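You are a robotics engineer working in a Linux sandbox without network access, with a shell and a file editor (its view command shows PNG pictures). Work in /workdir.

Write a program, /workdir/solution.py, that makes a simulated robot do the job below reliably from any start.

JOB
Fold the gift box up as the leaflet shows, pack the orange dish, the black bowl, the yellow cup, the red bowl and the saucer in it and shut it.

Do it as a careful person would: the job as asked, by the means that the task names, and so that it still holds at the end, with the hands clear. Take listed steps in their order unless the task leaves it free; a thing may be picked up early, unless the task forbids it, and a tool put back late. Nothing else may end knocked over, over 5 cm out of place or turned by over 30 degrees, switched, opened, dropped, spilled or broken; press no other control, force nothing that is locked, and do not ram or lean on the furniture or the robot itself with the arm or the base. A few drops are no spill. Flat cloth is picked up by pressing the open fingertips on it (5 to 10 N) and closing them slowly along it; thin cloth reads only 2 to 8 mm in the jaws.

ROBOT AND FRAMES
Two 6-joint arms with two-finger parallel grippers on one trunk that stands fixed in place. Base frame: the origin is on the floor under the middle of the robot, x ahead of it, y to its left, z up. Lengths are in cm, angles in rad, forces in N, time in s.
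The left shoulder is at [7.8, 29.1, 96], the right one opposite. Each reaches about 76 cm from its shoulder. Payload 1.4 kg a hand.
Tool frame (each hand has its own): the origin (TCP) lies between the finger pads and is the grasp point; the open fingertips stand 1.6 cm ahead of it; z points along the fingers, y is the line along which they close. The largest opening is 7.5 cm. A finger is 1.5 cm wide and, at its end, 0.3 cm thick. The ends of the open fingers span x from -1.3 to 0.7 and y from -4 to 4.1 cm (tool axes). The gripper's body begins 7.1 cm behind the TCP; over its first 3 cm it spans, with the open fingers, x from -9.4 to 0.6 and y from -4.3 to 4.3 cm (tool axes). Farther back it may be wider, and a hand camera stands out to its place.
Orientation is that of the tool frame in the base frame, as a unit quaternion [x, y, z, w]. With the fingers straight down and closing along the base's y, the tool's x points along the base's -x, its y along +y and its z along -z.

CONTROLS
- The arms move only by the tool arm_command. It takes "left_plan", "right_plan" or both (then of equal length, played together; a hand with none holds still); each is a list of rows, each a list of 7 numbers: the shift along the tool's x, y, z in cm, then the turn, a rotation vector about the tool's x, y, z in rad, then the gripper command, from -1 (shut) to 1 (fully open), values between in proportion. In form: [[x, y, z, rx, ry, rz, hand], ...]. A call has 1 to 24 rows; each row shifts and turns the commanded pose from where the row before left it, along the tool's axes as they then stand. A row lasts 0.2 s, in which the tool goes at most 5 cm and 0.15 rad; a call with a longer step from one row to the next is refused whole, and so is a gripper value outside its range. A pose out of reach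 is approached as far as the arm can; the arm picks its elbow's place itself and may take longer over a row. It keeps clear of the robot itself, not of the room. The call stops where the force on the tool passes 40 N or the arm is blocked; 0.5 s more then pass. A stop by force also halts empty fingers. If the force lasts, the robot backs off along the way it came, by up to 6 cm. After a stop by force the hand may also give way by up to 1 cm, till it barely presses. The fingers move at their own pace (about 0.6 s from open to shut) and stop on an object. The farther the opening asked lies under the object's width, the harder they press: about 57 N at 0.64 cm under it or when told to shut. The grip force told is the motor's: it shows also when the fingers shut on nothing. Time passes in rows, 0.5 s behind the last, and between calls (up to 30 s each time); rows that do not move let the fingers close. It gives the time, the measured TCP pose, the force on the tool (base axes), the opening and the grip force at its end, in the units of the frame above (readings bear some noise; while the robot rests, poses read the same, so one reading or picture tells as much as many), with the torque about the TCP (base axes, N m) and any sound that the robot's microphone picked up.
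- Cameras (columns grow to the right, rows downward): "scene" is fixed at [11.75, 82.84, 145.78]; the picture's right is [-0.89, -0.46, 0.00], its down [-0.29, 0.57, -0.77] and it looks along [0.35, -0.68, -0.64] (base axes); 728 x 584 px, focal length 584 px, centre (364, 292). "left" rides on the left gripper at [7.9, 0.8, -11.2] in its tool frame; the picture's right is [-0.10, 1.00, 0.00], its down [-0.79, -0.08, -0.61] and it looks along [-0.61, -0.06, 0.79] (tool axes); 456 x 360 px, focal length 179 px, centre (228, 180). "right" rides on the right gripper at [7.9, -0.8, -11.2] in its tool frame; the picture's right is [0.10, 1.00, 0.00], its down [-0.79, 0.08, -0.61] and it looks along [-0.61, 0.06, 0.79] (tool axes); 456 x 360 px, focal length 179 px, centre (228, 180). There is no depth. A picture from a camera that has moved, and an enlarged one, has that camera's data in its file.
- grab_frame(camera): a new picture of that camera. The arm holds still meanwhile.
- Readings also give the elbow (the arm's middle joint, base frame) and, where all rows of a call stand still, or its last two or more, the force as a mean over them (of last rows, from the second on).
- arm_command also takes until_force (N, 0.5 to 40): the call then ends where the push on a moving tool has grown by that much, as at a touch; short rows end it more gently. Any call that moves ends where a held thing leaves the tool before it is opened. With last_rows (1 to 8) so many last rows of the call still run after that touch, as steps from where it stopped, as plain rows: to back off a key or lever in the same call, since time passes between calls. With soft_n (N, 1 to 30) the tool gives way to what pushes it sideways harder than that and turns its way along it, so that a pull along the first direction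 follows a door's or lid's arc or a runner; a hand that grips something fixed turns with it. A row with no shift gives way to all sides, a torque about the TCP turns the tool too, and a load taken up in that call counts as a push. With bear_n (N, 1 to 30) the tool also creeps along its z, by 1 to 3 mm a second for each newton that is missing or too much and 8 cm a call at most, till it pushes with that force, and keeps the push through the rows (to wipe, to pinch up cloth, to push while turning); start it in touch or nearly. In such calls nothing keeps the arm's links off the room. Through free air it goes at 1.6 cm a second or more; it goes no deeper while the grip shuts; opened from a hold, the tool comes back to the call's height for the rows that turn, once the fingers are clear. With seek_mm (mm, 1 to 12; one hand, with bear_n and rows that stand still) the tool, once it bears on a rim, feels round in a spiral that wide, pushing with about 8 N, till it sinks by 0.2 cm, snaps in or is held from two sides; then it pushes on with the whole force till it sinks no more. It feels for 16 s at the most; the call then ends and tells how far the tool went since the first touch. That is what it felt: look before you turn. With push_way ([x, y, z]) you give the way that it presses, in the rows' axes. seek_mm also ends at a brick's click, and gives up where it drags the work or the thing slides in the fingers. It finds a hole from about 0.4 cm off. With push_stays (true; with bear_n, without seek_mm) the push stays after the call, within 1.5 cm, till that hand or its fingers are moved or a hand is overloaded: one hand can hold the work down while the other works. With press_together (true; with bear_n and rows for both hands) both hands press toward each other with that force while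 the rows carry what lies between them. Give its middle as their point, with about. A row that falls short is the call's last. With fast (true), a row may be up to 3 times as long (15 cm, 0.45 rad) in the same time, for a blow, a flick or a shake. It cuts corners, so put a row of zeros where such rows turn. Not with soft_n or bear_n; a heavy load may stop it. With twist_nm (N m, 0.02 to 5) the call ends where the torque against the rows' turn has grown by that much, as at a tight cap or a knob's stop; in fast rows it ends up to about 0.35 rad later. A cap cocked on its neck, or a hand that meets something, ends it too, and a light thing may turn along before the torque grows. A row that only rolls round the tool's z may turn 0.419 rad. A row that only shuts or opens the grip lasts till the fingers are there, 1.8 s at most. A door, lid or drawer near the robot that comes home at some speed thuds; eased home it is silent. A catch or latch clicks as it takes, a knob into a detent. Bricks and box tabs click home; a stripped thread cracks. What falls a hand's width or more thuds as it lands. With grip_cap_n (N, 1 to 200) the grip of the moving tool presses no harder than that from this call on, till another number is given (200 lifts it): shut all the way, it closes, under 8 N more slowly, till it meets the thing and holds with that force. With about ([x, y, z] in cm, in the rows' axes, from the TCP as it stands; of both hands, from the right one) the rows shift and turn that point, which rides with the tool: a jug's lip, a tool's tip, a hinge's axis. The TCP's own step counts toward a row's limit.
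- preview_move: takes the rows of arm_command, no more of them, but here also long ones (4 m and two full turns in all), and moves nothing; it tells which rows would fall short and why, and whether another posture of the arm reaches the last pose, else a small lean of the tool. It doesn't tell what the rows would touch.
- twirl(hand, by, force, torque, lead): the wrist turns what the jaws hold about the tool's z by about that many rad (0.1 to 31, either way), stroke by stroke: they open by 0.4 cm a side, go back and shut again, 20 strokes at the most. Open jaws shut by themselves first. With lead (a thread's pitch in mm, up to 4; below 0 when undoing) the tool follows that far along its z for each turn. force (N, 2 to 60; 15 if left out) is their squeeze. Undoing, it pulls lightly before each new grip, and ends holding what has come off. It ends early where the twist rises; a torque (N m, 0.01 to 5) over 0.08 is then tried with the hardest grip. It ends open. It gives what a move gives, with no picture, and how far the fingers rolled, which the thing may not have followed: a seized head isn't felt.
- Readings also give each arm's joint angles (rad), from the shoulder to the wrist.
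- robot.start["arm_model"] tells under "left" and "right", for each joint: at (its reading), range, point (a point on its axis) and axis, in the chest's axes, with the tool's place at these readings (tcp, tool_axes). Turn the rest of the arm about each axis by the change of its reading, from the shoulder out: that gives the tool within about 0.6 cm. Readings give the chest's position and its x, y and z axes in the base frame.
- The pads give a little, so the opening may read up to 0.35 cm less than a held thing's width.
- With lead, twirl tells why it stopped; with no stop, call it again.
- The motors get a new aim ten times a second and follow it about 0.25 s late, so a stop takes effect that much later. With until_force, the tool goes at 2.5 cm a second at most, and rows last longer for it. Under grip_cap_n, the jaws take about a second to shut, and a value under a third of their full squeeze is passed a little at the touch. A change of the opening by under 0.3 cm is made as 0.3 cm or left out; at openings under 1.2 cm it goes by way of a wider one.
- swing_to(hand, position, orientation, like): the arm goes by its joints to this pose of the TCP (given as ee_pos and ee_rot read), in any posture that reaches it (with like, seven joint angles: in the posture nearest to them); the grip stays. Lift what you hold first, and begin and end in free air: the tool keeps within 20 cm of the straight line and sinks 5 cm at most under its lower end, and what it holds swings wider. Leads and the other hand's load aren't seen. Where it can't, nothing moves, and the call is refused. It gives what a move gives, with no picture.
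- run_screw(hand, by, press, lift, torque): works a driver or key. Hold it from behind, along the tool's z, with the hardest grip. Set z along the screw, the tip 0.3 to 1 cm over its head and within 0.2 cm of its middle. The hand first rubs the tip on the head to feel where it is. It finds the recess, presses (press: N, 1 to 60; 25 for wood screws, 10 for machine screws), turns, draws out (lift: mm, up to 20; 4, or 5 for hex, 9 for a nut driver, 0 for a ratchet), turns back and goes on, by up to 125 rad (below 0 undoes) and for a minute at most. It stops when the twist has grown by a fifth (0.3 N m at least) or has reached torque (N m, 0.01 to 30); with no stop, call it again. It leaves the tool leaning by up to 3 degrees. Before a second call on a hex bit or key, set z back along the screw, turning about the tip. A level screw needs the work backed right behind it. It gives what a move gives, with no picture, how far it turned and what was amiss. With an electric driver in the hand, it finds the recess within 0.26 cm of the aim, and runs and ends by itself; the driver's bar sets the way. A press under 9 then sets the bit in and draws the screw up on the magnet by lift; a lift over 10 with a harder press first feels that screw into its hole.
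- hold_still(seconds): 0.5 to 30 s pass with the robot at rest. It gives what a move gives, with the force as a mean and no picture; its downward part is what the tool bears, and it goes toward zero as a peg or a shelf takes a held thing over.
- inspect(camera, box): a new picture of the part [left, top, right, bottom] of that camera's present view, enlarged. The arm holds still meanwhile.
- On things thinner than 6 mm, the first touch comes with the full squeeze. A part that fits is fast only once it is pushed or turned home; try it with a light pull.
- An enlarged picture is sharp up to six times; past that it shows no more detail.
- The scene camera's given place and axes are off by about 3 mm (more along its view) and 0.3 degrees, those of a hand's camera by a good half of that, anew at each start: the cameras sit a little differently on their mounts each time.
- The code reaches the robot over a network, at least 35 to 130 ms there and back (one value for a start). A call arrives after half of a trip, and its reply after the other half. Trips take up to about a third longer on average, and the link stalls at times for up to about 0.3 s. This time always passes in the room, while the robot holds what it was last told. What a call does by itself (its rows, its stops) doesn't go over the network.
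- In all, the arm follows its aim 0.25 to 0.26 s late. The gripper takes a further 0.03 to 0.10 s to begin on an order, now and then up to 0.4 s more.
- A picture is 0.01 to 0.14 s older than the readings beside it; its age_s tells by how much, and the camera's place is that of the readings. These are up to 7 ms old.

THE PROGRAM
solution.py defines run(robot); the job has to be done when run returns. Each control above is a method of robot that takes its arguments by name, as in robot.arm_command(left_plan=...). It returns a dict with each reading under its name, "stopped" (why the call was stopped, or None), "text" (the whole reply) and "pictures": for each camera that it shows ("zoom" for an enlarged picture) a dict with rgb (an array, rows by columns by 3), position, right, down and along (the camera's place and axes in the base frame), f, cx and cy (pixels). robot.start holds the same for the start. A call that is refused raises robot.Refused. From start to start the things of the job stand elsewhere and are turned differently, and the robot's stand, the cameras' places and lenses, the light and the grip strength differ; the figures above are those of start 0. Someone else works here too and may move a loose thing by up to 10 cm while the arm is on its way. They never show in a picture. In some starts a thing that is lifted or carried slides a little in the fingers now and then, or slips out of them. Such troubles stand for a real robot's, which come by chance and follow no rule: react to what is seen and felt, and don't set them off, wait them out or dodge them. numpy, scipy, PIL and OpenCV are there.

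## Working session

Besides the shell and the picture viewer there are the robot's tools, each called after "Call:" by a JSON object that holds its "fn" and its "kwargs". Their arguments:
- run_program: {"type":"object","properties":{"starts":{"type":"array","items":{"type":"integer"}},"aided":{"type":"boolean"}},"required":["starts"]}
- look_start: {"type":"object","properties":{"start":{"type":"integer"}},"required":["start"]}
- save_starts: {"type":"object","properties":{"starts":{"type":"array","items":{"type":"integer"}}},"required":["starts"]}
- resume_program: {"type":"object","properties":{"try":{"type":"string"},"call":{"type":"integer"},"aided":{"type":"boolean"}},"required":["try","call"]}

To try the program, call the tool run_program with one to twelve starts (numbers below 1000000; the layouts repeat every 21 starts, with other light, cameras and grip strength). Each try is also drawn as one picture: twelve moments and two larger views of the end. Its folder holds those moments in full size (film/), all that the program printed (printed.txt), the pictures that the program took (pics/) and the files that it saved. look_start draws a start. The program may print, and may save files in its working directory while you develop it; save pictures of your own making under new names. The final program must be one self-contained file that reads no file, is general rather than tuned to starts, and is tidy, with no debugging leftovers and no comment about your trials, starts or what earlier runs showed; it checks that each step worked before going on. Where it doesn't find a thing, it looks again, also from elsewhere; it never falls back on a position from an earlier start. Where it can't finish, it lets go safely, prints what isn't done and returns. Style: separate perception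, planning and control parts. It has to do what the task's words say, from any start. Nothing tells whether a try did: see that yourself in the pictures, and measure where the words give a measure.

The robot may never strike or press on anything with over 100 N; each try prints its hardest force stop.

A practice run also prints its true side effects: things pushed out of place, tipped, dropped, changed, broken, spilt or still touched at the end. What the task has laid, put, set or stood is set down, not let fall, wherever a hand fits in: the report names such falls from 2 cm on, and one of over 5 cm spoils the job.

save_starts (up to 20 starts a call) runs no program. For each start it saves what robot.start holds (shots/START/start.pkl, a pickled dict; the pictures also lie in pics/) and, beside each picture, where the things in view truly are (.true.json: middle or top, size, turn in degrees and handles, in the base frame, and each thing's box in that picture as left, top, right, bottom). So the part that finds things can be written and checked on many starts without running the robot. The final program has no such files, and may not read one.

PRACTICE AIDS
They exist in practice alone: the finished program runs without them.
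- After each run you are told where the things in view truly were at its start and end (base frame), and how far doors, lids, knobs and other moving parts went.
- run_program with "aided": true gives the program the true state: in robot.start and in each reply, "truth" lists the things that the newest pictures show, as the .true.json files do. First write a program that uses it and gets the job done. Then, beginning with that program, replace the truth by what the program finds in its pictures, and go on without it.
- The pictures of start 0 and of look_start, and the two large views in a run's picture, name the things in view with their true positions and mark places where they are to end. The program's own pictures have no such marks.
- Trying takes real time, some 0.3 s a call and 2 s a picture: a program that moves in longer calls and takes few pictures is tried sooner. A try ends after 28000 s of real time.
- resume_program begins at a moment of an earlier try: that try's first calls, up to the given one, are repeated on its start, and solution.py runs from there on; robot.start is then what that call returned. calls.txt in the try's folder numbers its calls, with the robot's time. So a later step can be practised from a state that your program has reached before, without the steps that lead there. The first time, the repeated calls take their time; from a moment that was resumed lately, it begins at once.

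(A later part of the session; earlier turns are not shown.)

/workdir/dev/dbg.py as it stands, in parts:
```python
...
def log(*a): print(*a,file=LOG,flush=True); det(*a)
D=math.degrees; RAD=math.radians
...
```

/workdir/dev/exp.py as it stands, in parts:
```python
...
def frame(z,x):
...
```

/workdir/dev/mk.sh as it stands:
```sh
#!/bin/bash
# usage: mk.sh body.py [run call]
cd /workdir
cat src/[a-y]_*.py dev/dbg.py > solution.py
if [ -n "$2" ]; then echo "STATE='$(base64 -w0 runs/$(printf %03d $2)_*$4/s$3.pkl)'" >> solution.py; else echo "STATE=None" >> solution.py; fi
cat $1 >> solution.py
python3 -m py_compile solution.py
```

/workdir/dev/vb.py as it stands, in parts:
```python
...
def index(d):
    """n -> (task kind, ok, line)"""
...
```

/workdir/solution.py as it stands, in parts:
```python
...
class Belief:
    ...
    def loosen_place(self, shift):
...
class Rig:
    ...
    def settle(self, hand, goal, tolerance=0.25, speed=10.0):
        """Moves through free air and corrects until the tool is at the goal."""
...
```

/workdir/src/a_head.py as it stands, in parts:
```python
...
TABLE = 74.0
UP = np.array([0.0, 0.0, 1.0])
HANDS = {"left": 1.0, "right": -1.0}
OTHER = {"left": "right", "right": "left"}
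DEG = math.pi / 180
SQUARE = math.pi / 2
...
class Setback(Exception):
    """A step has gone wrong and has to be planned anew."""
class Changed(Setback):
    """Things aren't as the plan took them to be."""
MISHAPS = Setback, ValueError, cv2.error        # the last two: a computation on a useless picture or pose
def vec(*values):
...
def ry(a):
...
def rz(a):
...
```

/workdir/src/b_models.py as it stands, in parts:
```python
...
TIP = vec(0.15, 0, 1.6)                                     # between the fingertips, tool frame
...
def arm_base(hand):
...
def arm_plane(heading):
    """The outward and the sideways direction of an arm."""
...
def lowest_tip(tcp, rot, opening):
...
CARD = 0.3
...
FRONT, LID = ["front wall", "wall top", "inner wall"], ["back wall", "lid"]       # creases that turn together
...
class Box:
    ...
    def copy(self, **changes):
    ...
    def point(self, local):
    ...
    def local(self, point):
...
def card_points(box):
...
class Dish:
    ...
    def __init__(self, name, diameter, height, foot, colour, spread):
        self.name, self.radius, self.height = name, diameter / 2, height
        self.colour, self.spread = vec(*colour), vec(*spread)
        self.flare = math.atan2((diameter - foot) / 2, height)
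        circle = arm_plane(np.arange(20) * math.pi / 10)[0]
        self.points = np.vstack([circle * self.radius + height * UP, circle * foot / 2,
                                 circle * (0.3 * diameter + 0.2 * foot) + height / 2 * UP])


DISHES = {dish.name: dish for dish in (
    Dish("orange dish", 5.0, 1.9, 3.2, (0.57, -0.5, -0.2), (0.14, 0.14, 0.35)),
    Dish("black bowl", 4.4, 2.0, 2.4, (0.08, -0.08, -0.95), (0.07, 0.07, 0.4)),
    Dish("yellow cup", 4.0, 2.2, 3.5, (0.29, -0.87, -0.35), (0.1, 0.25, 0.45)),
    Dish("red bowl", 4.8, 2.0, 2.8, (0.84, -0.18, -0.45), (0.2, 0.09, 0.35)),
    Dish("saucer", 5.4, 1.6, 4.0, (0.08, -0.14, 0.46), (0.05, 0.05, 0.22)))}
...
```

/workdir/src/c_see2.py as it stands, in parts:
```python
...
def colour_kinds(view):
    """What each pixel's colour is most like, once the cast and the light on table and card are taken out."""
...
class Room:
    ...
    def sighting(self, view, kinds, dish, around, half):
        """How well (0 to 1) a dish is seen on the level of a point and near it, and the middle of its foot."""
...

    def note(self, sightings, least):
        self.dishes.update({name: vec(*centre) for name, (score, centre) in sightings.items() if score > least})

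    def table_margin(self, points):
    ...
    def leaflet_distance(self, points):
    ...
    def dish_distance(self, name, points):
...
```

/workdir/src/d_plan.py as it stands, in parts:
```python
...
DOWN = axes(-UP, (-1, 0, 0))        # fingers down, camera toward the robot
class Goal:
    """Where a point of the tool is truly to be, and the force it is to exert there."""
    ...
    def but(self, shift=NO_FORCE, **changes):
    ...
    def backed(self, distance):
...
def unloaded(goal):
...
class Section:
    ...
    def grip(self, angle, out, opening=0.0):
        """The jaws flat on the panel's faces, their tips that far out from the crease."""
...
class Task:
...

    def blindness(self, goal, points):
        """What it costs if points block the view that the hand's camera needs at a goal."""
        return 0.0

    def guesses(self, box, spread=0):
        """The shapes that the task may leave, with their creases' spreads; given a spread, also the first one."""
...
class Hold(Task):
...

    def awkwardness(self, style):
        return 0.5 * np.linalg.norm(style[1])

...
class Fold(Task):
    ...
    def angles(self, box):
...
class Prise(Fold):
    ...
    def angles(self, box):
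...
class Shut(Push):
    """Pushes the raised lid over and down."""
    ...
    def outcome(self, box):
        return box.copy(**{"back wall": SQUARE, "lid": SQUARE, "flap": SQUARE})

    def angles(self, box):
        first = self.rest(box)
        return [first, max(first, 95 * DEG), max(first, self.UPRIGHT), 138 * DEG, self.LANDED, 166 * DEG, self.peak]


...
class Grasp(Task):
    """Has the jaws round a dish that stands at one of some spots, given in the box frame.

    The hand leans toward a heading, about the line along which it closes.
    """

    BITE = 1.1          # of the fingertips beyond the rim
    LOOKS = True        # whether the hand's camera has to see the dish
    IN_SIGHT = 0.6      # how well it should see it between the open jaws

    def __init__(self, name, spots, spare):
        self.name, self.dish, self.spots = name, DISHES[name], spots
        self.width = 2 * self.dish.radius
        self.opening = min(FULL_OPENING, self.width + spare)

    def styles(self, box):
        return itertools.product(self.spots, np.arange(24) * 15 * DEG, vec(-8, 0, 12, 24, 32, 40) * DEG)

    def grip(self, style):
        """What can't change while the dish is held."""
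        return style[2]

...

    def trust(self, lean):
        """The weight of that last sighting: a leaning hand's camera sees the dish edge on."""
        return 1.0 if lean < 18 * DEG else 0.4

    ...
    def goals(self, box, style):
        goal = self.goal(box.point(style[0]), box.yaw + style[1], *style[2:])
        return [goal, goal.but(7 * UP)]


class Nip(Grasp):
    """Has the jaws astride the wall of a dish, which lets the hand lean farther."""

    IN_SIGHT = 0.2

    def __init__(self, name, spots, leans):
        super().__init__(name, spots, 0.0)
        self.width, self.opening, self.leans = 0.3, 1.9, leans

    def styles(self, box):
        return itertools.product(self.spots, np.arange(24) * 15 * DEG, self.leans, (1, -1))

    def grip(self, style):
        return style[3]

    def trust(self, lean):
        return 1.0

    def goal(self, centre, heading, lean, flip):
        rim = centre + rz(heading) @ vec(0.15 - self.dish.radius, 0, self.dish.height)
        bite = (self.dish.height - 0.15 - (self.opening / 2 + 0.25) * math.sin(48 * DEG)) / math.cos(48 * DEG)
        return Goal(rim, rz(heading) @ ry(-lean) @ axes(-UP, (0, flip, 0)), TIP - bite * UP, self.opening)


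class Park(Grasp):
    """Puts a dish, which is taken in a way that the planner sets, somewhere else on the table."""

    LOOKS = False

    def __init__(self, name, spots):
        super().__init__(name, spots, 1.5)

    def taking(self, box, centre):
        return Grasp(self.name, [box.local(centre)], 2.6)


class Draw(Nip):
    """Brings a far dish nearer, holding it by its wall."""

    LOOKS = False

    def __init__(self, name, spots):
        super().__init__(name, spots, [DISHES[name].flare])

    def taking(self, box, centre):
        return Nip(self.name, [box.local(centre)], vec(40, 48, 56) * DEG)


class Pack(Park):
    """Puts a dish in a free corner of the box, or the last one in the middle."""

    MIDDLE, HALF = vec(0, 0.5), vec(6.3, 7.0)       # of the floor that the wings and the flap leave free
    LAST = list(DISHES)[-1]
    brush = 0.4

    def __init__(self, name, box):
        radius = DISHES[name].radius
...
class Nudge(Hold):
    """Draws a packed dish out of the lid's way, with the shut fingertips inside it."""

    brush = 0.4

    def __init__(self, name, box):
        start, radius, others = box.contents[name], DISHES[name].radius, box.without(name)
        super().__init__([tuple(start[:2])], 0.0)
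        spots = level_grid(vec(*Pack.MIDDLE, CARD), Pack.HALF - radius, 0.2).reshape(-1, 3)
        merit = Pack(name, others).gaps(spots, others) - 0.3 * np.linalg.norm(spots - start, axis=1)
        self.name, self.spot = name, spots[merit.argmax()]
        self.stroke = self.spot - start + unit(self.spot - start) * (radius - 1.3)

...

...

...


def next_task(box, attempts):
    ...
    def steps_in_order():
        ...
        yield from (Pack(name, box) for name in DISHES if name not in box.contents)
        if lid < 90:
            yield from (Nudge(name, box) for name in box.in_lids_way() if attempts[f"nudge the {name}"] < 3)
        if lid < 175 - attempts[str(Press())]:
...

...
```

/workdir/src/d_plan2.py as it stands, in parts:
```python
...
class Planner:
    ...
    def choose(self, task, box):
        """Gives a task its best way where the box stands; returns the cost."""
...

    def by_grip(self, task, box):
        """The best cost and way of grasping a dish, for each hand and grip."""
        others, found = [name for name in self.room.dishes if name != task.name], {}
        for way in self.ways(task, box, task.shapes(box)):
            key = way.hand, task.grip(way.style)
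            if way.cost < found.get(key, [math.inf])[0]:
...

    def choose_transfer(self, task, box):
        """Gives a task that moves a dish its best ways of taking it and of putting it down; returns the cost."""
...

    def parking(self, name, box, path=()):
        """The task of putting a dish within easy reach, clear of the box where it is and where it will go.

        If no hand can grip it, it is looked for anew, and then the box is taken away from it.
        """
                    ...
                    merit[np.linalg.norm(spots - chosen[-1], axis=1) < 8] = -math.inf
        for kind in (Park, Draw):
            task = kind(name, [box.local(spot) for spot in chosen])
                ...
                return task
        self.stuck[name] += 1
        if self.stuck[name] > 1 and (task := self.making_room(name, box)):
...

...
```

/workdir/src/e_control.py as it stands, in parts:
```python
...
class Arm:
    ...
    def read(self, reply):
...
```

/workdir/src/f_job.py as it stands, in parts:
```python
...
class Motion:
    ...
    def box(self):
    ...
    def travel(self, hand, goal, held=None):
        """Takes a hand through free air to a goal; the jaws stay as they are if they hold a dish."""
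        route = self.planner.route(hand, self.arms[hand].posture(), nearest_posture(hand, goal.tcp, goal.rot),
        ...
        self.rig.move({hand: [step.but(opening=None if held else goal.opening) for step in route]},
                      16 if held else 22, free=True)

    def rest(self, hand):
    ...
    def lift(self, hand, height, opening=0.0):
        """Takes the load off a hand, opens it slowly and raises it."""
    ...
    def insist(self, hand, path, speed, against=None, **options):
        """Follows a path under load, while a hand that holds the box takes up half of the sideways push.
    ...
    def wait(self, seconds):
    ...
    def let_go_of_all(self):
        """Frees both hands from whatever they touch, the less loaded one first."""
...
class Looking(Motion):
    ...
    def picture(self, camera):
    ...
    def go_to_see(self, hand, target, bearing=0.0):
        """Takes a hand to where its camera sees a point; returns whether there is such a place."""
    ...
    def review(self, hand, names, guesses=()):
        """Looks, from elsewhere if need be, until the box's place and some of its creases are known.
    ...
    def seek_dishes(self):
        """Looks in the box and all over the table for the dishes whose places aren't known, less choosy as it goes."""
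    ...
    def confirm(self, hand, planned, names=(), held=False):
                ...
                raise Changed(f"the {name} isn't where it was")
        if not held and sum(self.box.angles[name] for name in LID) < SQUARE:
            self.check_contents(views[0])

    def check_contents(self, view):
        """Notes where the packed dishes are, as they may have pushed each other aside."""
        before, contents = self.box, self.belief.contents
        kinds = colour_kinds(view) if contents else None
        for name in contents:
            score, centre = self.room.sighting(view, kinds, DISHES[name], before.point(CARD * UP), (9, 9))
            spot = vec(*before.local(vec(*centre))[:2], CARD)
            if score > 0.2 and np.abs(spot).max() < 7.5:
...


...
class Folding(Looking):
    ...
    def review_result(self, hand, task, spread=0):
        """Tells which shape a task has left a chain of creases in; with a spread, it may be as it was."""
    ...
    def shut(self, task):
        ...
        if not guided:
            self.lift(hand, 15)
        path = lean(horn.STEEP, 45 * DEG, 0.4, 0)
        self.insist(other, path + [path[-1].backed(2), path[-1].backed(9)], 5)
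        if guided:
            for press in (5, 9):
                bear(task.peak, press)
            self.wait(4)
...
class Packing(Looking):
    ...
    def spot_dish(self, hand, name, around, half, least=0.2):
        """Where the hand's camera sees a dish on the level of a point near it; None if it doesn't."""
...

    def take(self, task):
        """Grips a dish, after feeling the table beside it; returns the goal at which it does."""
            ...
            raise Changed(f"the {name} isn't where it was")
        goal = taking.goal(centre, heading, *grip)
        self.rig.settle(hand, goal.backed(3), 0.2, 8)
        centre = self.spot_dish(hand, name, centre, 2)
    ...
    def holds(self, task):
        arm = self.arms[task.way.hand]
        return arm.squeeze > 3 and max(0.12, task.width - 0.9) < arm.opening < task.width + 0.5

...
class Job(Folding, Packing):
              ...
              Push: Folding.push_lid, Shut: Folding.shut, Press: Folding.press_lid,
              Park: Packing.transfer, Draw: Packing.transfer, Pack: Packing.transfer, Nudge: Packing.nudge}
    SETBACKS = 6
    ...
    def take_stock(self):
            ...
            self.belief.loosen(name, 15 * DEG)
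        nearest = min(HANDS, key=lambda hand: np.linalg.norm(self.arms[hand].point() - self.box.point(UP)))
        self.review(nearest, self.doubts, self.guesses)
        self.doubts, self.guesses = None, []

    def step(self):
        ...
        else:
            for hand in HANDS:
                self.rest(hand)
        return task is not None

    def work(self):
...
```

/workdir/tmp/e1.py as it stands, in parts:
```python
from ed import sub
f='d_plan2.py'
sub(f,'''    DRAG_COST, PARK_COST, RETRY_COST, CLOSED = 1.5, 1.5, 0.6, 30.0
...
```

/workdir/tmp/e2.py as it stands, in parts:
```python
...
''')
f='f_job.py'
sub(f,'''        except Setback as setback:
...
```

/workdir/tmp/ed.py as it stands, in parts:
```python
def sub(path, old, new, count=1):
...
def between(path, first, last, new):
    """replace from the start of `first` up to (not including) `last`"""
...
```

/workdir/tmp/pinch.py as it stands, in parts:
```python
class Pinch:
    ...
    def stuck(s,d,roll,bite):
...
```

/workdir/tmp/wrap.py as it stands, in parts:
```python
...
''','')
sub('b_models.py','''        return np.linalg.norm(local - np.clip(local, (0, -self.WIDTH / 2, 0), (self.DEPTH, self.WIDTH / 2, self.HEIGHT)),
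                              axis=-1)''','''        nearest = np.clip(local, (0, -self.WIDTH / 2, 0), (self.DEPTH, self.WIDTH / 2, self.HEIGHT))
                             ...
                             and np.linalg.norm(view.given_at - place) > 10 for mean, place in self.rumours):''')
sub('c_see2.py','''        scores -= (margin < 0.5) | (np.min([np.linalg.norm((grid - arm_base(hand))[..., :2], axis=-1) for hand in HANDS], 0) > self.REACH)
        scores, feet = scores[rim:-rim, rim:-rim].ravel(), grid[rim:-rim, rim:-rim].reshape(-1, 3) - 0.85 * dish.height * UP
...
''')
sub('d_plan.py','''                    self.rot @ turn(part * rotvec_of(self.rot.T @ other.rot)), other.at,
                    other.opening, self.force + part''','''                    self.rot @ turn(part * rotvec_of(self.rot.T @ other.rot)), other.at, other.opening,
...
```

```bash
cd /workdir/tmp && cat > e40.py <<'E'
from ed import *
sub('b_models.py',"        self.flare = math.atan2((diameter - foot) / 2, height)\n","")
sub('d_plan.py',"    IN_SIGHT = 0.6      # how well it should see it between the open jaws\n","")
between('d_plan.py','    def grip(self, style):\n        """What can','    def awkwardness','')
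between('d_plan.py','    def trust(self, lean):\n        """The weight','    def blindness','')
sub('d_plan.py',"box.yaw + style[1], *style[2:])\n        return [goal, goal.but(7 * UP)]","box.yaw + style[1], style[2])\n        return [goal, goal.but(7 * UP)]")
between('d_plan.py','class Nip(Grasp):','class Park(Grasp):','''class Rake(Grasp):
    """Draws a dish that the jaws can't get round over the table, with the shut fingertips inside it.

    The farther the hand leans, the more it has to roll its camera away from the table.
    """

    POSES = vec((0, 0), (24, 0), (36, 0), (44, 0), (47, 30), (47, -30), (51, 50), (51, -50), (55, 75), (55, -75)) * DEG
    FLOOR, PRESS = 0.4, 2.0

    def __init__(self, name, spot, strokes):
        """Strokes are rows of length, cost and the heading away from which the dish is drawn, in the box frame."""
        super().__init__(name, [spot], 0.0)
        self.strokes = strokes

    def styles(self, box):
        return [(length, heading, lean, roll, cost) for length, cost, heading in self.strokes
                for lean, roll in self.POSES]

    def awkwardness(self, style):
        return 2 * abs(style[3]) + style[4]

    def goal(self, centre, heading, lean, roll, drawn=0.0):
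        """The fingertips on the floor of a dish, once they have drawn it some way."""
        return Goal(centre + rz(heading) @ vec(-drawn, 0, self.FLOOR), rz(heading) @ ry(-lean) @ DOWN @ rz(roll),
                    TIP, 0.0)

    def goals(self, box, style):
        first, last = (self.goal(box.point(self.spots[0]), box.yaw + style[1], *style[2:4], drawn)
                       for drawn in (0, style[0]))
        return [first, last, first.but(5 * UP), last.but(5 * UP)]


''')
between('d_plan.py','class Draw(Nip):','class Pack(Park):','')
sub('d_plan2.py','''    def by_grip(self, task, box):
        """The best cost and way of grasping a dish, for each hand and grip."""''','''    def by_grip(self, task, box):
        """The best cost and way of grasping a dish, for each hand and lean: these stay while it is held."""''')
sub('d_plan2.py',"key = way.hand, task.grip(way.style)","key = way.hand, way.style[2]")
sub('d_plan2.py',"        If no hand can grip it, it is looked for anew, and then the box is taken away from it.",
"        If no hand can grip it, it is raked; if not that, it is looked for anew, and then the box is taken away from it.")
between('d_plan2.py','        for kind in (Park, Draw):','        self.stuck[name] += 1','''        task = Park(name, [box.local(spot) for spot in chosen])
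        if self.choose_transfer(task, box) < math.inf or self.choose(task := self.raking(name, box), box) < math.inf:
            return task
''')
sub('d_plan2.py','''    def parking(self, name, box, path=()):''','''    def raking(self, name, box):
        """The task of drawing a dish a short way, to where the hands get at it better."""
        start = self.room.dishes[name]
        lengths, headings = np.array(list(itertools.product((7, 12), np.arange(24) * 15 * DEG))).T
        paths = start - np.linspace(0, lengths, 9).T[..., None] * arm_plane(headings)[0][:, None]
        gaps = [cKDTree(card_points(box)[:, :2]).query(paths[..., :2])[0], self.room.leaflet_distance(paths),
                self.room.table_margin(paths)]
        gaps += [self.room.dish_distance(other, paths) for other in self.room.dishes if other != name]
        gaps = np.min(gaps, 0) - DISHES[name].radius
        reach = np.min([np.linalg.norm((paths - arm_base(hand))[..., :2], axis=-1) for hand in HANDS], 0)
        trouble = np.maximum(6 - gaps, 0) + np.maximum(reach - 54, 0)
        good = (gaps.min(1) > min(gaps[0, 0], 1.5) - 0.2) & (trouble[:, -1] < trouble[:, 0] - 2)
        strokes = np.column_stack([lengths, 0.15 * trouble[:, -1], headings - box.yaw])
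        return Rake(name, box.local(start), strokes[good])

    def parking(self, name, box, path=()):''')
sub('f_job.py','''        """Takes a hand through free air to a goal; the jaws stay as they are if they hold a dish."""''','''        """Takes a hand through free air to a goal; the jaws stay as they are if they hold a dish, and else run free."""''')
sub('f_job.py','''                      16 if held else 22, free=True)''','''                      16 if held else 22, free=True, **({} if held else {"grip_cap_n": 200}))''')
between('f_job.py','    def take(self, task):','        goal = taking.goal(centre, heading, *grip)\n        self.insist(hand, [goal], 4, dwell=1)','''    def approach(self, hand, name, goal):
        """Takes a hand to a goal from which it sees a dish; returns where that stands."""
        planned = self.room.dishes[name]
        self.rest(OTHER[hand])
        self.travel(hand, goal)
        centre = self.spot_dish(hand, name, planned, 13)
        if centre is None:
            del self.room.dishes[name]
        else:
            self.room.dishes[name] = centre
        if centre is None or np.linalg.norm(centre - planned) > 3:
            raise Changed(f"the {name} isn't where it was")
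        return centre

    def spot_closely(self, hand, name, around, half):
        centre = self.spot_dish(hand, name, around, half)
        if centre is None:
            raise Setback(f"the {name} can't be seen from close by")
        return centre

    def feel_table(self, hand, path):
        """Goes on from a path till the fingertips touch the table; returns how high that seems to be."""
        arm, goal = self.arms[hand], path[-1]
        touch = goal.but((TABLE - lowest_tip(goal.tcp, goal.rot, goal.opening)) * UP, force=-4 * UP)
        self.insist(hand, path + [touch], 4, dwell=1)
        return lowest_tip(*arm.pose(), arm.opening)

    def rake(self, task):
        name, hand, (length, heading, lean, roll, _) = task.name, task.way.hand, task.way.style
        pose = heading + self.box.yaw, lean, roll
        centre = self.approach(hand, name, task.goal(self.room.dishes[name], *pose, 3).but(6 * UP))
        before = task.goal(centre, *pose, 7)
        self.rig.settle(hand, before.but(3.5 * UP), 0.4, 8)
        level = self.feel_table(hand, [before.but(UP), before]) + self.PAD_GIVE
        self.lift(hand, 4)
        self.rig.settle(hand, task.goal(vec(*centre[:2], level), *pose, 2).but(3.5 * UP), 0.3, 8)
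        centre = self.spot_closely(hand, name, vec(*centre[:2], level), 3.5)
        first, last = (task.goal(centre, *pose, drawn).but(force=-task.PRESS * UP) for drawn in (0, length))
        self.rig.settle(hand, unloaded(first).but(2.8 * UP), 0.2, 8)
        del self.room.dishes[name]
        self.insist(hand, [unloaded(first), first, first, last, last], 3)
        self.insist(hand, [unloaded(last).but(height * UP) for height in (0, 0, 3, 6)], 5, free=True)
        centre = self.spot_dish(hand, name, vec(*last.point[:2], TABLE), 6)
        if centre is not None:
            self.room.dishes[name] = centre

    def take(self, task):
        """Grips a dish, after feeling the table beside it; returns the goal at which it does."""
        name, hand, (_, heading, lean) = task.name, task.taken.hand, task.taken.style
        arm, heading = self.arms[hand], heading + self.box.yaw
        taking = task.taking(self.box, self.room.dishes[name])
        centre = self.approach(hand, name, taking.goal(self.room.dishes[name], heading, lean).backed(6))
        self.rig.settle(hand, taking.goal(centre, heading, lean).backed(3), 0.2, 8)
        centre = self.spot_closely(hand, name, centre, 2)
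        goal = taking.goal(centre, heading, lean)
        centre[2] = self.feel_table(hand, [goal.backed(2), goal])
        felt = self.spot_dish(hand, name, centre + self.PAD_GIVE * UP, 1.5, 0.6)
        if felt is not None:
            # a leaning hand's camera sees the dish edge on
            centre[:2] += (felt - centre)[:2] * (1.0 if lean < 18 * DEG else 0.4)
''')
sub('f_job.py',"        goal = taking.goal(centre, heading, *grip)\n        self.insist(hand, [goal], 4, dwell=1)","        goal = taking.goal(centre, heading, lean)\n        self.insist(hand, [goal], 4, dwell=1)")
sub('f_job.py',"max(0.12, task.width - 0.9) < arm.opening","task.width - 0.9 < arm.opening")
sub('f_job.py',"Park: Packing.transfer, Draw: Packing.transfer, Pack","Rake: Packing.rake, Park: Packing.transfer, Pack")
# the lid
sub('f_job.py','''            self.lift(hand, 15)
        self.wait(8)
        self.review_result(hand, task)

    def press_lid''','''            self.lift(hand, 15)
        self.wait(8)
        self.belief.loosen_place(0.4 if guided else 1.0)
        self.review(hand, task.chain[:1], task.guesses(self.box) if guided else task.failures(self.box))

    def press_lid''')
sub('d_plan.py','''        return box.copy(**{"back wall": SQUARE, "lid": SQUARE, "flap": SQUARE})
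''','''        return box.copy(**{"back wall": SQUARE, "lid": SQUARE, "flap": SQUARE})

    def failures(self, box):
        """The guesses in which the lid has sprung up again."""
        return self.guesses(box)[1:]
''')
between('f_job.py','        before, contents = self.box, self.belief.contents','            spot = vec(*before.local','''        before, contents = self.box, self.belief.contents
        for name, (score, centre) in self.room.sightings_in(before, view).items():
''')
sub('c_see2.py','''    def note(self, sightings, least):''','''    def sightings_in(self, box, view):
        """The best sighting on the box's floor of each dish that has been packed."""
        kinds = colour_kinds(view) if box.contents else None
        return {name: self.sighting(view, kinds, DISHES[name], box.point(CARD * UP), (9, 9)) for name in box.contents}

    def note(self, sightings, least):''')
sub('f_job.py','''        nearest = min(HANDS, key=lambda hand: np.linalg.norm(self.arms[hand].point() - self.box.point(UP)))
        self.review(nearest, self.doubts, self.guesses)
        self.doubts, self.guesses = None, []
''','''        self.review(self.nearer_hands()[0], self.doubts, self.guesses)
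        self.doubts, self.guesses = None, []

    def nearer_hands(self):
        return sorted(HANDS, key=lambda hand: np.linalg.norm(self.arms[hand].point() - self.box.point(UP)))

    def check_lid(self):
        """An open box has the outline of a shut one; but from above, it shows the dishes."""
        hand = next((hand for hand in self.nearer_hands() if self.go_to_see(hand, self.box.point(UP))), "scene")
        if sum(score > 0.3 for score, _ in self.room.sightings_in(self.box, self.picture(hand)).values()) > 1:
            self.doubts, self.guesses = LID, Shut().failures(self.box)
            raise Setback("the lid isn't shut")
''')
sub('f_job.py','''        else:
            for hand in HANDS:
                self.rest(hand)
        return task is not None''','''        else:
            self.check_lid()
            for hand in HANDS:
                self.rest(hand)
        return task is not None''')
sub('f_job.py',"sum(self.box.angles[name] for name in LID) < SQUARE:","sum(self.box.angles[name] for name in LID) < Nudge.UP_TO:")
sub('d_plan.py','''with the shut fingertips inside it."""

    brush = 0.4
''','''with the shut fingertips inside it."""

    UP_TO = 112 * DEG       # the lid's angle to the table at which a hand still fits in
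    brush = 0.4
''')
sub('d_plan.py',"        if lid < 90:\n","        if lid < Nudge.UP_TO / DEG:\n")
E
python3 e40.py && cd .. && cat src/[a-y]_*.py > solution.py && python3 -m py_compile solution.py && awk 'length>120' solution.py; grep -n "^def vec" -A3 src/a_head.py; cat tmp/cm3.py | head -30
```

```text
41:def vec(*values):
42-    return np.array(values, float)
43-
44-
import pickle,sys,time
exec(open('/workdir/solution.py').read())
np.set_printoptions(precision=1,suppress=True,linewidth=200)
class R:
    Refused=KeyError
    def __init__(s,n): s.start=pickle.load(open(f'/workdir/shots/{n}/start.pkl','rb'))
job=Job(R(100)); job.survey()
flat=job.box.copy(); d0=dict(job.room.dishes)
b=job.box.copy()
for n in NAMES[1:]:
    if n not in('lid','back wall','flap','near wing','far wing'): b.angles[n]=SQUARE
b.locked=True
up=flat.copy(**{'near side':83*DEG,'far side':84*DEG,'inner wall':16*DEG})
cases=[(flat,(42,-15,-4),(24,6)),(up,(35,-10,-19),(23,5)),(up,(34,-8,-10),(22,3)),(b,(38,-4,0),(22,3))]
for shape,place,dish in cases[int(sys.argv[1])::2]:
    pl=job.planner=Planner(job.room); job.room.dishes=dict(d0)
    box=shape.placed(place[0],place[1],place[2]*DEG); at=vec(*dish,TABLE)
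    print('case',place,dish)
    for k in range(7):
        job.room.dishes.setdefault('red bowl',at)
        if k==0: job.room.dishes['red bowl']=at
        t0=time.time()
        try: t=pl.plan(box)
        except Setback as e: print('  ',e,round(time.time()-t0)); continue
        pl.note(t)
        if isinstance(t,(Drag,Slide)): box=box.placed(*t.path[-1]); print('  ',t,box.place*vec(1,1,57.3),round(time.time()-t0))
        elif isinstance(t,(Park,Draw)) and not isinstance(t,Pack): job.room.dishes[t.name]=box.point(t.way.style[0]); print('  ',t,job.room.dishes[t.name],round(time.time()-t0))
        else: print('  ',t); break
```

```bash
cd /workdir && sed -i 's/        hand = next((hand for hand in self.nearer_hands() if self.go_to_see(hand, self.box.point(UP))), "scene")/        camera = next((hand for hand in self.nearer_hands() if self.go_to_see(hand, self.box.point(UP))), "scene")/; s/self.room.sightings_in(self.box, self.picture(hand))/self.room.sightings_in(self.box, self.picture(camera))/' src/f_job.py && python3 - <<'E'
s=open('/workdir/src/d_plan2.py').read()
i=s.index('    def raking'); j=s.index('    def parking')
import textwrap
f=textwrap.dedent(s[i:j]).replace('def raking','def any_raking').replace(' & (trouble[:, -1] < trouble[:, 0] - 2)',' & (lengths<8)')
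open('/workdir/tmp/rake.py','w').write(f+'''
ALL=Rake.POSES.copy()
def one(job,task):
    r=job.rig.robot; name=task.name; before=r.truth.get(name,{}).get('centre'); n=r.n
    try: job.rake(task); e=''
    except (Changed,*MISHAPS) as x: e=str(x)[:60]; job.let_go_of_all()
    job.planner.note(task)
    T=r.truth.get(name,{}); st=task.way.style
    log(n,name,task.way.hand[0],f'len{st[0]:.0f} head{D(st[1]+job.box.yaw):.0f} lean{D(st[2]):.0f} roll{D(st[3]):.0f}',before,'->',T.get('centre'),'tilt',T.get('tilt'),f"moved {np.linalg.norm(np.subtract(before,T['centre'])):.1f}" if before and T else '',e)
def main(job):
    job.seek_dishes()
    far=lambda name:min(np.linalg.norm((job.room.dishes[name]-arm_base(h))[:2]) for h in HANDS)
    for name in DISHES:
        for k in range(3):
            job.seek_dishes()
            if far(name)>60:
                Rake.POSES=ALL
                task=job.planner.parking(name,job.box)
                log('far',name,round(far(name),1),task)
                if isinstance(task,Rake): one(job,task)
                else: break
    k=int(job.box.x*100)%4
    for name in DISHES:
        for rep in range(1+(name in('yellow cup','saucer'))):
            job.seek_dishes(); k+=1
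            Rake.POSES=ALL[[[3],[4,5],[6,7],[8,9]][k%4]]
            task=any_raking(job.planner,name,job.box)
            if job.planner.choose(task,job.box)<math.inf: one(job,task)
''')
E
dev/mk.sh tmp/rake.py
```

```text
(no output)
```

Call:
{"fn": "run_program", "kwargs": {"starts": [116,118,20,15], "aided": true}}

```text
start 116: the program ran to its end; ended at 238 s after 126 calls; force stops 0; side effects: none; picture: runs/093_start116/film.png
truly, at the start (base frame, cm): gift box middle [51.8, -9.2, 74.1], turned 19.0 degrees; orange dish middle [48.4, -34.7, 74.9], turned 5.0 degrees; gift box inside top [51.7, -9.0, 74.3], turned 19.0 degrees; black bowl middle [72.3, -36.2, 75.0], turned 138.0 degrees; yellow cup middle [60.5, -34.8, 75.1], turned 158.0 degrees; red bowl middle [57.8, 27.0, 75.0], turned 52.0 degrees; saucer middle [75.0, 30.9, 74.8], turned 150.0 degrees; gift box left lid wing middle [35.5, 8.8, 74.1], turned to 0.0 degrees (shut 90.0, open 0.0); gift box lid middle [44.8, 11.6, 74.1], turned to 0.0 degrees (shut 90.0, open 0.0); gift box left back ear middle [38.1, -2.0, 74.1], turned to 0.0 degrees (shut 90.0, open 0.0); gift box lid flap middle [41.5, 21.3, 74.1], turned to 0.0 degrees (shut 90.0, open 0.0); gift box back wall middle [48.2, 1.5, 74.1], turned to -0.0 degrees (shut 90.0, open 0.0); gift box right lid wing middle [53.9, 15.0, 74.1], turned to 0.0 degrees (shut 90.0, open 0.0); gift box left side middle [41.6, -12.6, 74.1], turned to -0.0 degrees (shut 90.0, open 0.0); gift box right back ear middle [58.4, 4.9, 74.1], turned to 0.0 degrees (shut 90.0, open 0.0); gift box right side middle [62.0, -5.7, 74.1], turned to -0.0 degrees (shut 90.0, open 0.0)
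truly, at the end (base frame, cm): gift box middle [51.8, -9.2, 74.1], turned 19.0 degrees; orange dish middle [41.3, -34.6, 74.9], turned 4.0 degrees; gift box inside top [51.7, -9.0, 74.3], turned 19.0 degrees; black bowl middle [72.3, -36.2, 75.0], turned 138.0 degrees; yellow cup middle [52.5, -39.3, 75.8], turned 142.0 degrees; red bowl middle [52.8, 31.6, 75.0], turned 51.0 degrees; saucer middle [57.1, 42.9, 74.8], turned 152.0 degrees; gift box lid flap middle [41.5, 21.3, 74.1], turned to 0.0 degrees (shut 90.0, open 0.0); gift box right lid wing middle [53.9, 15.0, 74.1], turned to 0.0 degrees (shut 90.0, open 0.0); gift box lid middle [44.8, 11.6, 74.1], turned to 0.0 degrees (shut 90.0, open 0.0); gift box left front ear middle [45.3, -23.2, 74.1], turned to -0.0 degrees (shut 90.0, open 0.0); gift box right back ear middle [58.4, 4.9, 74.1], turned to 0.0 degrees (shut 90.0, open 0.0); gift box left lid wing middle [35.5, 8.8, 74.1], turned to 0.0 degrees (shut 90.0, open 0.0); gift box left side middle [41.6, -12.6, 74.1], turned to -0.0 degrees (shut 90.0, open 0.0); gift box back wall middle [48.2, 1.5, 74.1], turned to -0.0 degrees (shut 90.0, open 0.0); gift box inner wall middle [57.2, -25.2, 74.1], turned to -0.0 degrees (shut 90.0, open 0.0)
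truly, parts that move: gift box left lid wing turns from 90 (shut) to 0 (open) degrees: 0 at the start, 0 to 0 on the way, 0 at the end; gift box lid turns from 90 (shut) to 0 (open) degrees: 0 at the start, 0 to 0 on the way, 0 at the end; gift box left back ear turns from 90 (shut) to 0 (open) degrees: 0 at the start, 0 to 0 on the way, 0 at the end; gift box lid flap turns from 90 (shut) to 0 (open) degrees: 0 at the start, 0 to 0 on the way, 0 at the end; gift box back wall turns from 90 (shut) to 0 (open) degrees: -0 at the start, -0 to -0 on the way, -0 at the end; gift box right lid wing turns from 90 (shut) to 0 (open) degrees: 0 at the start, 0 to 0 on the way, 0 at the end; gift box left side turns from 90 (shut) to 0 (open) degrees: -0 at the start, -0 to -0 on the way, -0 at the end; gift box right back ear turns from 90 (shut) to 0 (open) degrees: 0 at the start, 0 to 0 on the way, 0 at the end

start 118: the program ran to its end; ended at 179 s after 99 calls; force stops 0; side effects: none; picture: runs/093_start118/film.png
truly, at the start (base frame, cm): gift box middle [46.7, -8.6, 74.1], turned 11.0 degrees; orange dish middle [40.8, -37.9, 74.9], turned -76.0 degrees; gift box inside top [46.6, -8.4, 74.3], turned 11.0 degrees; black bowl middle [31.0, -29.6, 75.0], turned 138.0 degrees; yellow cup middle [72.0, -30.0, 75.1], turned 108.0 degrees; red bowl middle [31.2, 30.7, 75.0], turned 173.0 degrees; saucer middle [65.3, 42.0, 74.8], turned -60.0 degrees; gift box left lid wing middle [32.9, 11.4, 74.1], turned to 0.0 degrees (shut 90.0, open 0.0); gift box left back ear middle [34.0, 0.3, 74.1], turned to 0.0 degrees (shut 90.0, open 0.0); gift box lid middle [42.5, 13.0, 74.1], turned to 0.0 degrees (shut 90.0, open 0.0); gift box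 back wall middle [44.5, 2.5, 74.1], turned to -0.0 degrees (shut 90.0, open 0.0); gift box lid flap middle [40.5, 23.0, 74.1], turned to 0.0 degrees (shut 90.0, open 0.0); gift box left side middle [36.2, -10.6, 74.1], turned to -0.0 degrees (shut 90.0, open 0.0); gift box left front ear middle [38.3, -21.7, 74.1], turned to -0.0 degrees (shut 90.0, open 0.0); gift box right lid wing middle [51.9, 15.1, 74.1], turned to 0.0 degrees (shut 90.0, open 0.0); gift box right back ear middle [55.0, 4.5, 74.1], turned to 0.0 degrees (shut 90.0, open 0.0)
truly, at the end (base frame, cm): gift box middle [46.7, -8.6, 74.1], turned 11.0 degrees; orange dish middle [37.0, -43.2, 74.9], turned -45.0 degrees; gift box inside top [46.6, -8.4, 74.3], turned 11.0 degrees; black bowl middle [31.0, -29.6, 75.0], turned 138.0 degrees; yellow cup middle [47.8, -32.7, 75.1], turned 125.0 degrees; saucer middle [54.7, 37.9, 74.8], turned -60.0 degrees; gift box lid flap middle [40.5, 23.0, 74.1], turned to 0.0 degrees (shut 90.0, open 0.0); gift box right lid wing middle [51.9, 15.1, 74.1], turned to 0.0 degrees (shut 90.0, open 0.0); gift box lid middle [42.5, 13.0, 74.1], turned to 0.0 degrees (shut 90.0, open 0.0); gift box right back ear middle [55.0, 4.5, 74.1], turned to 0.0 degrees (shut 90.0, open 0.0); gift box left lid wing middle [32.9, 11.4, 74.1], turned to 0.0 degrees (shut 90.0, open 0.0); gift box left front ear middle [38.3, -21.7, 74.1], turned to -0.0 degrees (shut 90.0, open 0.0); gift box back wall middle [44.5, 2.5, 74.1], turned to -0.0 degrees (shut 90.0, open 0.0); gift box inner wall middle [49.9, -25.2, 74.1], turned to -0.0 degrees (shut 90.0, open 0.0); gift box wall top middle [49.4, -22.4, 74.1], turned to -0.0 degrees (shut 90.0, open 0.0); gift box front wall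 middle [48.8, -19.6, 74.1], turned to -0.0 degrees (shut 90.0, open 0.0)
truly, parts that move: gift box left lid wing turns from 90 (shut) to 0 (open) degrees: 0 at the start, 0 to 0 on the way, 0 at the end; gift box left back ear turns from 90 (shut) to 0 (open) degrees: 0 at the start, 0 to 0 on the way, 0 at the end; gift box lid turns from 90 (shut) to 0 (open) degrees: 0 at the start, 0 to 0 on the way, 0 at the end; gift box back wall turns from 90 (shut) to 0 (open) degrees: -0 at the start, -0 to -0 on the way, -0 at the end; gift box lid flap turns from 90 (shut) to 0 (open) degrees: 0 at the start, 0 to 0 on the way, 0 at the end; gift box left side turns from 90 (shut) to 0 (open) degrees: -0 at the start, -0 to -0 on the way, -0 at the end; gift box left front ear turns from 90 (shut) to 0 (open) degrees: -0 at the start, -0 to -0 on the way, -0 at the end; gift box right lid wing turns from 90 (shut) to 0 (open) degrees: 0 at the start, 0 to 0 on the way, 0 at the end

start 20: the program ran to its end; ended at 192 s after 108 calls; force stops 0; side effects: none; picture: runs/093_start20/film.png
truly, at the start (base frame, cm): gift box middle [46.8, -17.4, 74.1], turned -2.0 degrees; orange dish middle [75.3, -35.7, 74.9], turned 9.0 degrees; gift box inside top [46.8, -17.2, 74.3], turned -2.0 degrees; black bowl middle [34.2, -36.4, 75.0], turned -179.0 degrees; yellow cup middle [52.1, -46.9, 75.1], turned -98.0 degrees; red bowl middle [36.0, 28.9, 75.0], turned 97.0 degrees; saucer middle [49.0, 27.6, 74.8], turned 159.0 degrees; gift box left front ear middle [35.6, -28.2, 74.1], turned to -0.0 degrees (shut 90.0, open 0.0); gift box left side middle [36.1, -17.0, 74.1], turned to -0.0 degrees (shut 90.0, open 0.0); gift box left lid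 wing middle [38.0, 5.2, 74.1], turned to 0.0 degrees (shut 90.0, open 0.0); gift box left back ear middle [36.5, -5.8, 74.1], turned to 0.0 degrees (shut 90.0, open 0.0); gift box front wall middle [46.3, -28.6, 74.1], turned to -0.0 degrees (shut 90.0, open 0.0); gift box wall top middle [46.2, -31.5, 74.1], turned to -0.0 degrees (shut 90.0, open 0.0); gift box inner wall middle [46.1, -34.4, 74.1], turned to -0.0 degrees (shut 90.0, open 0.0); gift box lid middle [47.7, 4.5, 74.1], turned to 0.0 degrees (shut 90.0, open 0.0); gift box back wall middle [47.2, -6.2, 74.1], turned to -0.0 degrees (shut 90.0, open 0.0)
truly, at the end (base frame, cm): gift box middle [46.8, -17.4, 74.1], turned -2.0 degrees; orange dish middle [57.2, -38.4, 74.9], turned 8.0 degrees; gift box inside top [46.8, -17.2, 74.3], turned -2.0 degrees; black bowl middle [32.5, -43.2, 75.0], turned 179.0 degrees; yellow cup middle [45.8, -50.3, 75.1], turned -98.0 degrees; red bowl middle [35.8, 22.3, 75.0], turned 97.0 degrees; saucer middle [41.0, 34.9, 74.8], turned 161.0 degrees; gift box lid flap middle [48.1, 14.7, 74.1], turned to 0.0 degrees (shut 90.0, open 0.0); gift box left lid wing middle [38.0, 5.2, 74.1], turned to 0.0 degrees (shut 90.0, open 0.0); gift box left front ear middle [35.6, -28.2, 74.1], turned to -0.0 degrees (shut 90.0, open 0.0); gift box lid middle [47.7, 4.5, 74.1], turned to 0.0 degrees (shut 90.0, open 0.0); gift box inner wall middle [46.1, -34.4, 74.1], turned to -0.0 degrees (shut 90.0, open 0.0); gift box wall top middle [46.2, -31.5, 74.1], turned to -0.0 degrees (shut 90.0, open 0.0); gift box front wall middle [46.3, -28.6, 74.1], turned to -0.0 degrees (shut 90.0, open 0.0); gift box right lid wing middle [57.3, 4.4, 74.1], turned to 0.0 degrees (shut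 90.0, open 0.0); gift box left side middle [36.1, -17.0, 74.1], turned to -0.0 degrees (shut 90.0, open 0.0)
truly, parts that move: gift box left front ear turns from 90 (shut) to 0 (open) degrees: -0 at the start, -0 to -0 on the way, -0 at the end; gift box left side turns from 90 (shut) to 0 (open) degrees: -0 at the start, -0 to -0 on the way, -0 at the end; gift box left lid wing turns from 90 (shut) to 0 (open) degrees: 0 at the start, 0 to 0 on the way, 0 at the end; gift box left back ear turns from 90 (shut) to 0 (open) degrees: 0 at the start, 0 to 0 on the way, 0 at the end; gift box front wall turns from 90 (shut) to 0 (open) degrees: -0 at the start, -0 to -0 on the way, -0 at the end; gift box wall top turns from 90 (shut) to 0 (open) degrees: -0 at the start, -0 to -0 on the way, -0 at the end; gift box inner wall turns from 90 (shut) to 0 (open) degrees: -0 at the start, -0 to -0 on the way, -0 at the end; gift box lid turns from 90 (shut) to 0 (open) degrees: 0 at the start, 0 to 0 on the way, 0 at the end

start 15: the program ran to its end; ended at 207 s after 112 calls; force stops 0; side effects: none; picture: runs/093_start15/film.png
truly, at the start (base frame, cm): gift box middle [49.4, -4.7, 74.1], turned 7.0 degrees; orange dish middle [45.8, -30.5, 74.9], turned -124.0 degrees; gift box inside top [49.4, -4.5, 74.3], turned 7.0 degrees; black bowl middle [72.3, -35.3, 75.0], turned 88.0 degrees; yellow cup middle [44.6, -38.6, 75.1], turned -158.0 degrees; red bowl middle [54.9, 39.7, 75.0], turned -21.0 degrees; saucer middle [42.3, 36.7, 74.8], turned -15.0 degrees; gift box left lid wing middle [37.0, 16.1, 74.1], turned to 0.0 degrees (shut 90.0, open 0.0); gift box left back ear middle [37.4, 5.0, 74.1], turned to 0.0 degrees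 (shut 90.0, open 0.0); gift box lid middle [46.6, 17.0, 74.1], turned to 0.0 degrees (shut 90.0, open 0.0); gift box back wall middle [48.0, 6.4, 74.1], turned to -0.0 degrees (shut 90.0, open 0.0); gift box left side middle [38.8, -6.1, 74.1], turned to -0.0 degrees (shut 90.0, open 0.0); gift box lid flap middle [45.3, 27.2, 74.1], turned to 0.0 degrees (shut 90.0, open 0.0); gift box right lid wing middle [56.2, 18.6, 74.1], turned to 0.0 degrees (shut 90.0, open 0.0); gift box right back ear middle [58.6, 7.7, 74.1], turned to 0.0 degrees (shut 90.0, open 0.0); gift box left front ear middle [40.2, -17.2, 74.1], turned to -0.0 degrees (shut 90.0, open 0.0)
truly, at the end (base frame, cm): gift box middle [49.4, -4.7, 74.1], turned 7.0 degrees; orange dish middle [39.5, -27.9, 74.9], turned -163.0 degrees; gift box inside top [49.4, -4.5, 74.3], turned 7.0 degrees; black bowl middle [60.1, -35.3, 75.0], turned 91.0 degrees; yellow cup middle [39.8, -38.1, 75.1], turned -166.0 degrees; red bowl middle [50.0, 42.9, 75.0], turned -56.0 degrees; saucer middle [40.8, 36.6, 74.8], turned -15.0 degrees; gift box lid flap middle [45.3, 27.2, 74.1], turned to 0.0 degrees (shut 90.0, open 0.0); gift box lid middle [46.6, 17.0, 74.1], turned to 0.0 degrees (shut 90.0, open 0.0); gift box left lid wing middle [37.0, 16.1, 74.1], turned to 0.0 degrees (shut 90.0, open 0.0); gift box right lid wing middle [56.2, 18.6, 74.1], turned to 0.0 degrees (shut 90.0, open 0.0); gift box back wall middle [48.0, 6.4, 74.1], turned to -0.0 degrees (shut 90.0, open 0.0); gift box left back ear middle [37.4, 5.0, 74.1], turned to 0.0 degrees (shut 90.0, open 0.0); gift box right back ear middle [58.6, 7.7, 74.1], turned to 0.0 degrees (shut 90.0, open 0.0); gift box left front ear middle [40.2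, -17.2, 74.1], turned to -0.0 degrees (shut 90.0, open 0.0); gift box left side middle [38.8, -6.1, 74.1], turned to -0.0 degrees (shut 90.0, open 0.0)
truly, parts that move: gift box left lid wing turns from 90 (shut) to 0 (open) degrees: 0 at the start, 0 to 0 on the way, 0 at the end; gift box left back ear turns from 90 (shut) to 0 (open) degrees: 0 at the start, 0 to 0 on the way, 0 at the end; gift box lid turns from 90 (shut) to 0 (open) degrees: 0 at the start, 0 to 0 on the way, 0 at the end; gift box back wall turns from 90 (shut) to 0 (open) degrees: -0 at the start, -0 to -0 on the way, -0 at the end; gift box left side turns from 90 (shut) to 0 (open) degrees: -0 at the start, -0 to -0 on the way, -0 at the end; gift box lid flap turns from 90 (shut) to 0 (open) degrees: 0 at the start, 0 to 0 on the way, 0 at the end; gift box right lid wing turns from 90 (shut) to 0 (open) degrees: 0 at the start, 0 to 0 on the way, 0 at the end; gift box right back ear turns from 90 (shut) to 0 (open) degrees: 0 at the start, 0 to 0 on the way, 0 at the end
```

```bash
cd /workdir && for s in 116 118 20 15; do echo == $s; cut -c1-170 runs/093_start$s/log.txt; done
```

```text
== 116
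begin 52,-9,19(e0.2)  ['orange dish', 'black bowl', 'yellow cup', 'red bowl', 'saucer']
far black bowl 66.8 rake the black bowl
0 black bowl r len12 head30 lean51 roll-50 [72.3, -36.2, 75.0] -> [72.3, -36.2, 75.0] tilt 0 moved 0.0 the black bowl isn't where it was
far black bowl 66.6 rake the black bowl
8 black bowl r len7 head315 lean51 roll50 [72.3, -36.2, 75.0] -> [72.3, -36.2, 75.0] tilt 0 moved 0.0 the black bowl isn't where it was
far black bowl 66.6 rake the black bowl
14 black bowl r len12 head30 lean51 roll-50 [72.3, -36.2, 75.0] -> [72.3, -36.2, 75.0] tilt 0 moved 0.0 the black bowl isn't where it was
far saucer 69.1 rake the saucer
22 saucer l len12 head345 lean51 roll50 [75.0, 30.9, 74.8] -> [64.2, 33.7, 74.8] tilt 0 moved 11.2 
38 orange dish r len7 head0 lean44 roll0 [48.4, -34.7, 74.9] -> [41.3, -34.6, 74.9] tilt 0 moved 7.1 
54 black bowl r len7 head30 lean47 roll-30 [72.3, -36.2, 75.0] -> [72.3, -36.2, 75.0] tilt 0 moved 0.0 the black bowl isn't where it was
61 yellow cup r len7 head30 lean51 roll50 [60.5, -34.8, 75.1] -> [54.9, -37.9, 75.1] tilt 0 moved 6.4 
72 yellow cup r len7 head45 lean55 roll75 [54.9, -37.9, 75.1] -> [52.5, -39.3, 75.8] tilt 83 moved 2.9 
85 red bowl l len7 head315 lean44 roll0 [57.8, 27.0, 75.0] -> [52.8, 31.6, 75.0] tilt 0 moved 6.8 
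99 saucer l len7 head300 lean47 roll30 [64.2, 33.7, 74.8] -> [61.6, 38.3, 74.8] tilt 0 moved 5.3 
110 saucer l len7 head315 lean51 roll-50 [61.6, 38.3, 74.8] -> [57.1, 42.9, 74.8] tilt 0 moved 6.4 
end 126 t238 wall 162
== 118
begin 47,-8,11(e0.2)  ['orange dish', 'black bowl', 'yellow cup', 'red bowl', 'saucer']
far yellow cup 66.2 rake the yellow cup
0 yellow cup r len12 head0 lean44 roll0 [72.0, -30.0, 75.1] -> [59.6, -30.1, 75.1] tilt 0 moved 12.4 
far saucer 60.5 park the saucer
15 orange dish r len7 head60 lean55 roll75 [40.8, -37.9, 74.9] -> [37.0, -43.2, 74.9] tilt 0 moved 6.5 
29 black bowl l len7 head285 lean44 roll0 [31.0, -29.6, 75.0] -> [31.0, -29.6, 75.0] tilt 0 moved 0.0 the black bowl isn't where it was
39 yellow cup r len7 head45 lean47 roll30 [59.6, -30.1, 75.1] -> [54.5, -34.6, 75.1] tilt 0 moved 6.8 
51 yellow cup r len7 head345 lean51 roll50 [54.5, -34.6, 75.1] -> [47.8, -32.7, 75.1] tilt 0 moved 7.0 
64 red bowl l len7 head270 lean55 roll-75 [31.2, 30.7, 75.0] -> [30.9, 37.1, 75.0] tilt 0 moved 6.4 
77 saucer l len7 head0 lean44 roll0 [65.3, 42.0, 74.8] -> [58.7, 41.8, 74.8] tilt 0 moved 6.6 
88 saucer l len7 head45 lean47 roll30 [58.7, 41.8, 74.8] -> [54.7, 37.9, 74.8] tilt 0 moved 5.6 
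end 99 t179 wall 127
== 20
begin 47,-17,-2(e0.4)  ['orange dish', 'black bowl', 'yellow cup', 'red bowl', 'saucer']
far orange dish 69.6 rake the orange dish
0 orange dish r len12 head0 lean51 roll-50 [75.3, -35.7, 74.9] -> [63.3, -35.2, 74.9] tilt 0 moved 12.0 
16 orange dish r len7 head30 lean47 roll30 [63.3, -35.2, 74.9] -> [57.2, -38.4, 74.9] tilt 0 moved 6.9 
28 black bowl r len7 head75 lean51 roll50 [34.2, -36.4, 75.0] -> [32.5, -43.2, 75.0] tilt 0 moved 7.0 
42 yellow cup r len7 head0 lean55 roll75 [52.1, -46.9, 75.1] -> [52.1, -46.9, 75.1] tilt 0 moved 0.0 the yellow cup can't be seen from close by
52 yellow cup r len7 head30 lean44 roll0 [52.1, -46.9, 75.1] -> [45.8, -50.3, 75.1] tilt 0 moved 7.2 
67 red bowl l len7 head90 lean47 roll30 [36.0, 28.9, 75.0] -> [35.8, 22.3, 75.0] tilt 0 moved 6.6 
80 saucer l len7 head285 lean51 roll-50 [49.0, 27.6, 74.8] -> [47.3, 33.3, 74.8] tilt 0 moved 5.9 
94 saucer l len7 head345 lean55 roll-75 [47.3, 33.3, 74.8] -> [41.0, 34.9, 74.8] tilt 0 moved 6.5 
end 108 t192 wall 133
== 15
begin 49,-5,8(e0.3)  ['orange dish', 'black bowl', 'yellow cup', 'red bowl', 'saucer']
far black bowl 66.8 rake the black bowl
0 black bowl r len12 head345 lean47 roll30 [72.3, -35.3, 75.0] -> [72.3, -35.3, 75.0] tilt 0 moved 0.0 the black bowl can't be seen from close by
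far black bowl 68.1 rake the black bowl
11 black bowl r len12 head0 lean51 roll-50 [72.3, -35.3, 75.0] -> [60.1, -35.3, 75.0] tilt 0 moved 12.2 
26 orange dish r len7 head330 lean55 roll-75 [45.8, -30.5, 74.9] -> [39.5, -27.9, 74.9] tilt 0 moved 6.8 
41 black bowl r len7 head45 lean44 roll0 [60.1, -35.3, 75.0] -> [60.1, -35.3, 75.0] tilt 0 moved 0.0 the black bowl isn't where it was
47 yellow cup r len7 head60 lean47 roll30 [44.6, -38.6, 75.1] -> [40.6, -44.8, 75.1] tilt 0 moved 7.4 
59 yellow cup r len7 head270 lean51 roll-50 [40.6, -44.8, 75.1] -> [39.8, -38.1, 75.1] tilt 0 moved 6.7 
71 red bowl l len7 head315 lean55 roll-75 [54.9, 39.7, 75.0] -> [50.0, 42.9, 75.0] tilt 0 moved 5.9 
84 saucer l len7 head300 lean44 roll0 [42.3, 36.7, 74.8] -> [39.3, 42.2, 74.8] tilt 0 moved 6.3 
97 saucer l len7 head105 lean47 roll30 [39.3, 42.2, 74.8] -> [40.8, 36.6, 74.8] tilt 0 moved 5.8 
end 112 t207 wall 143
```

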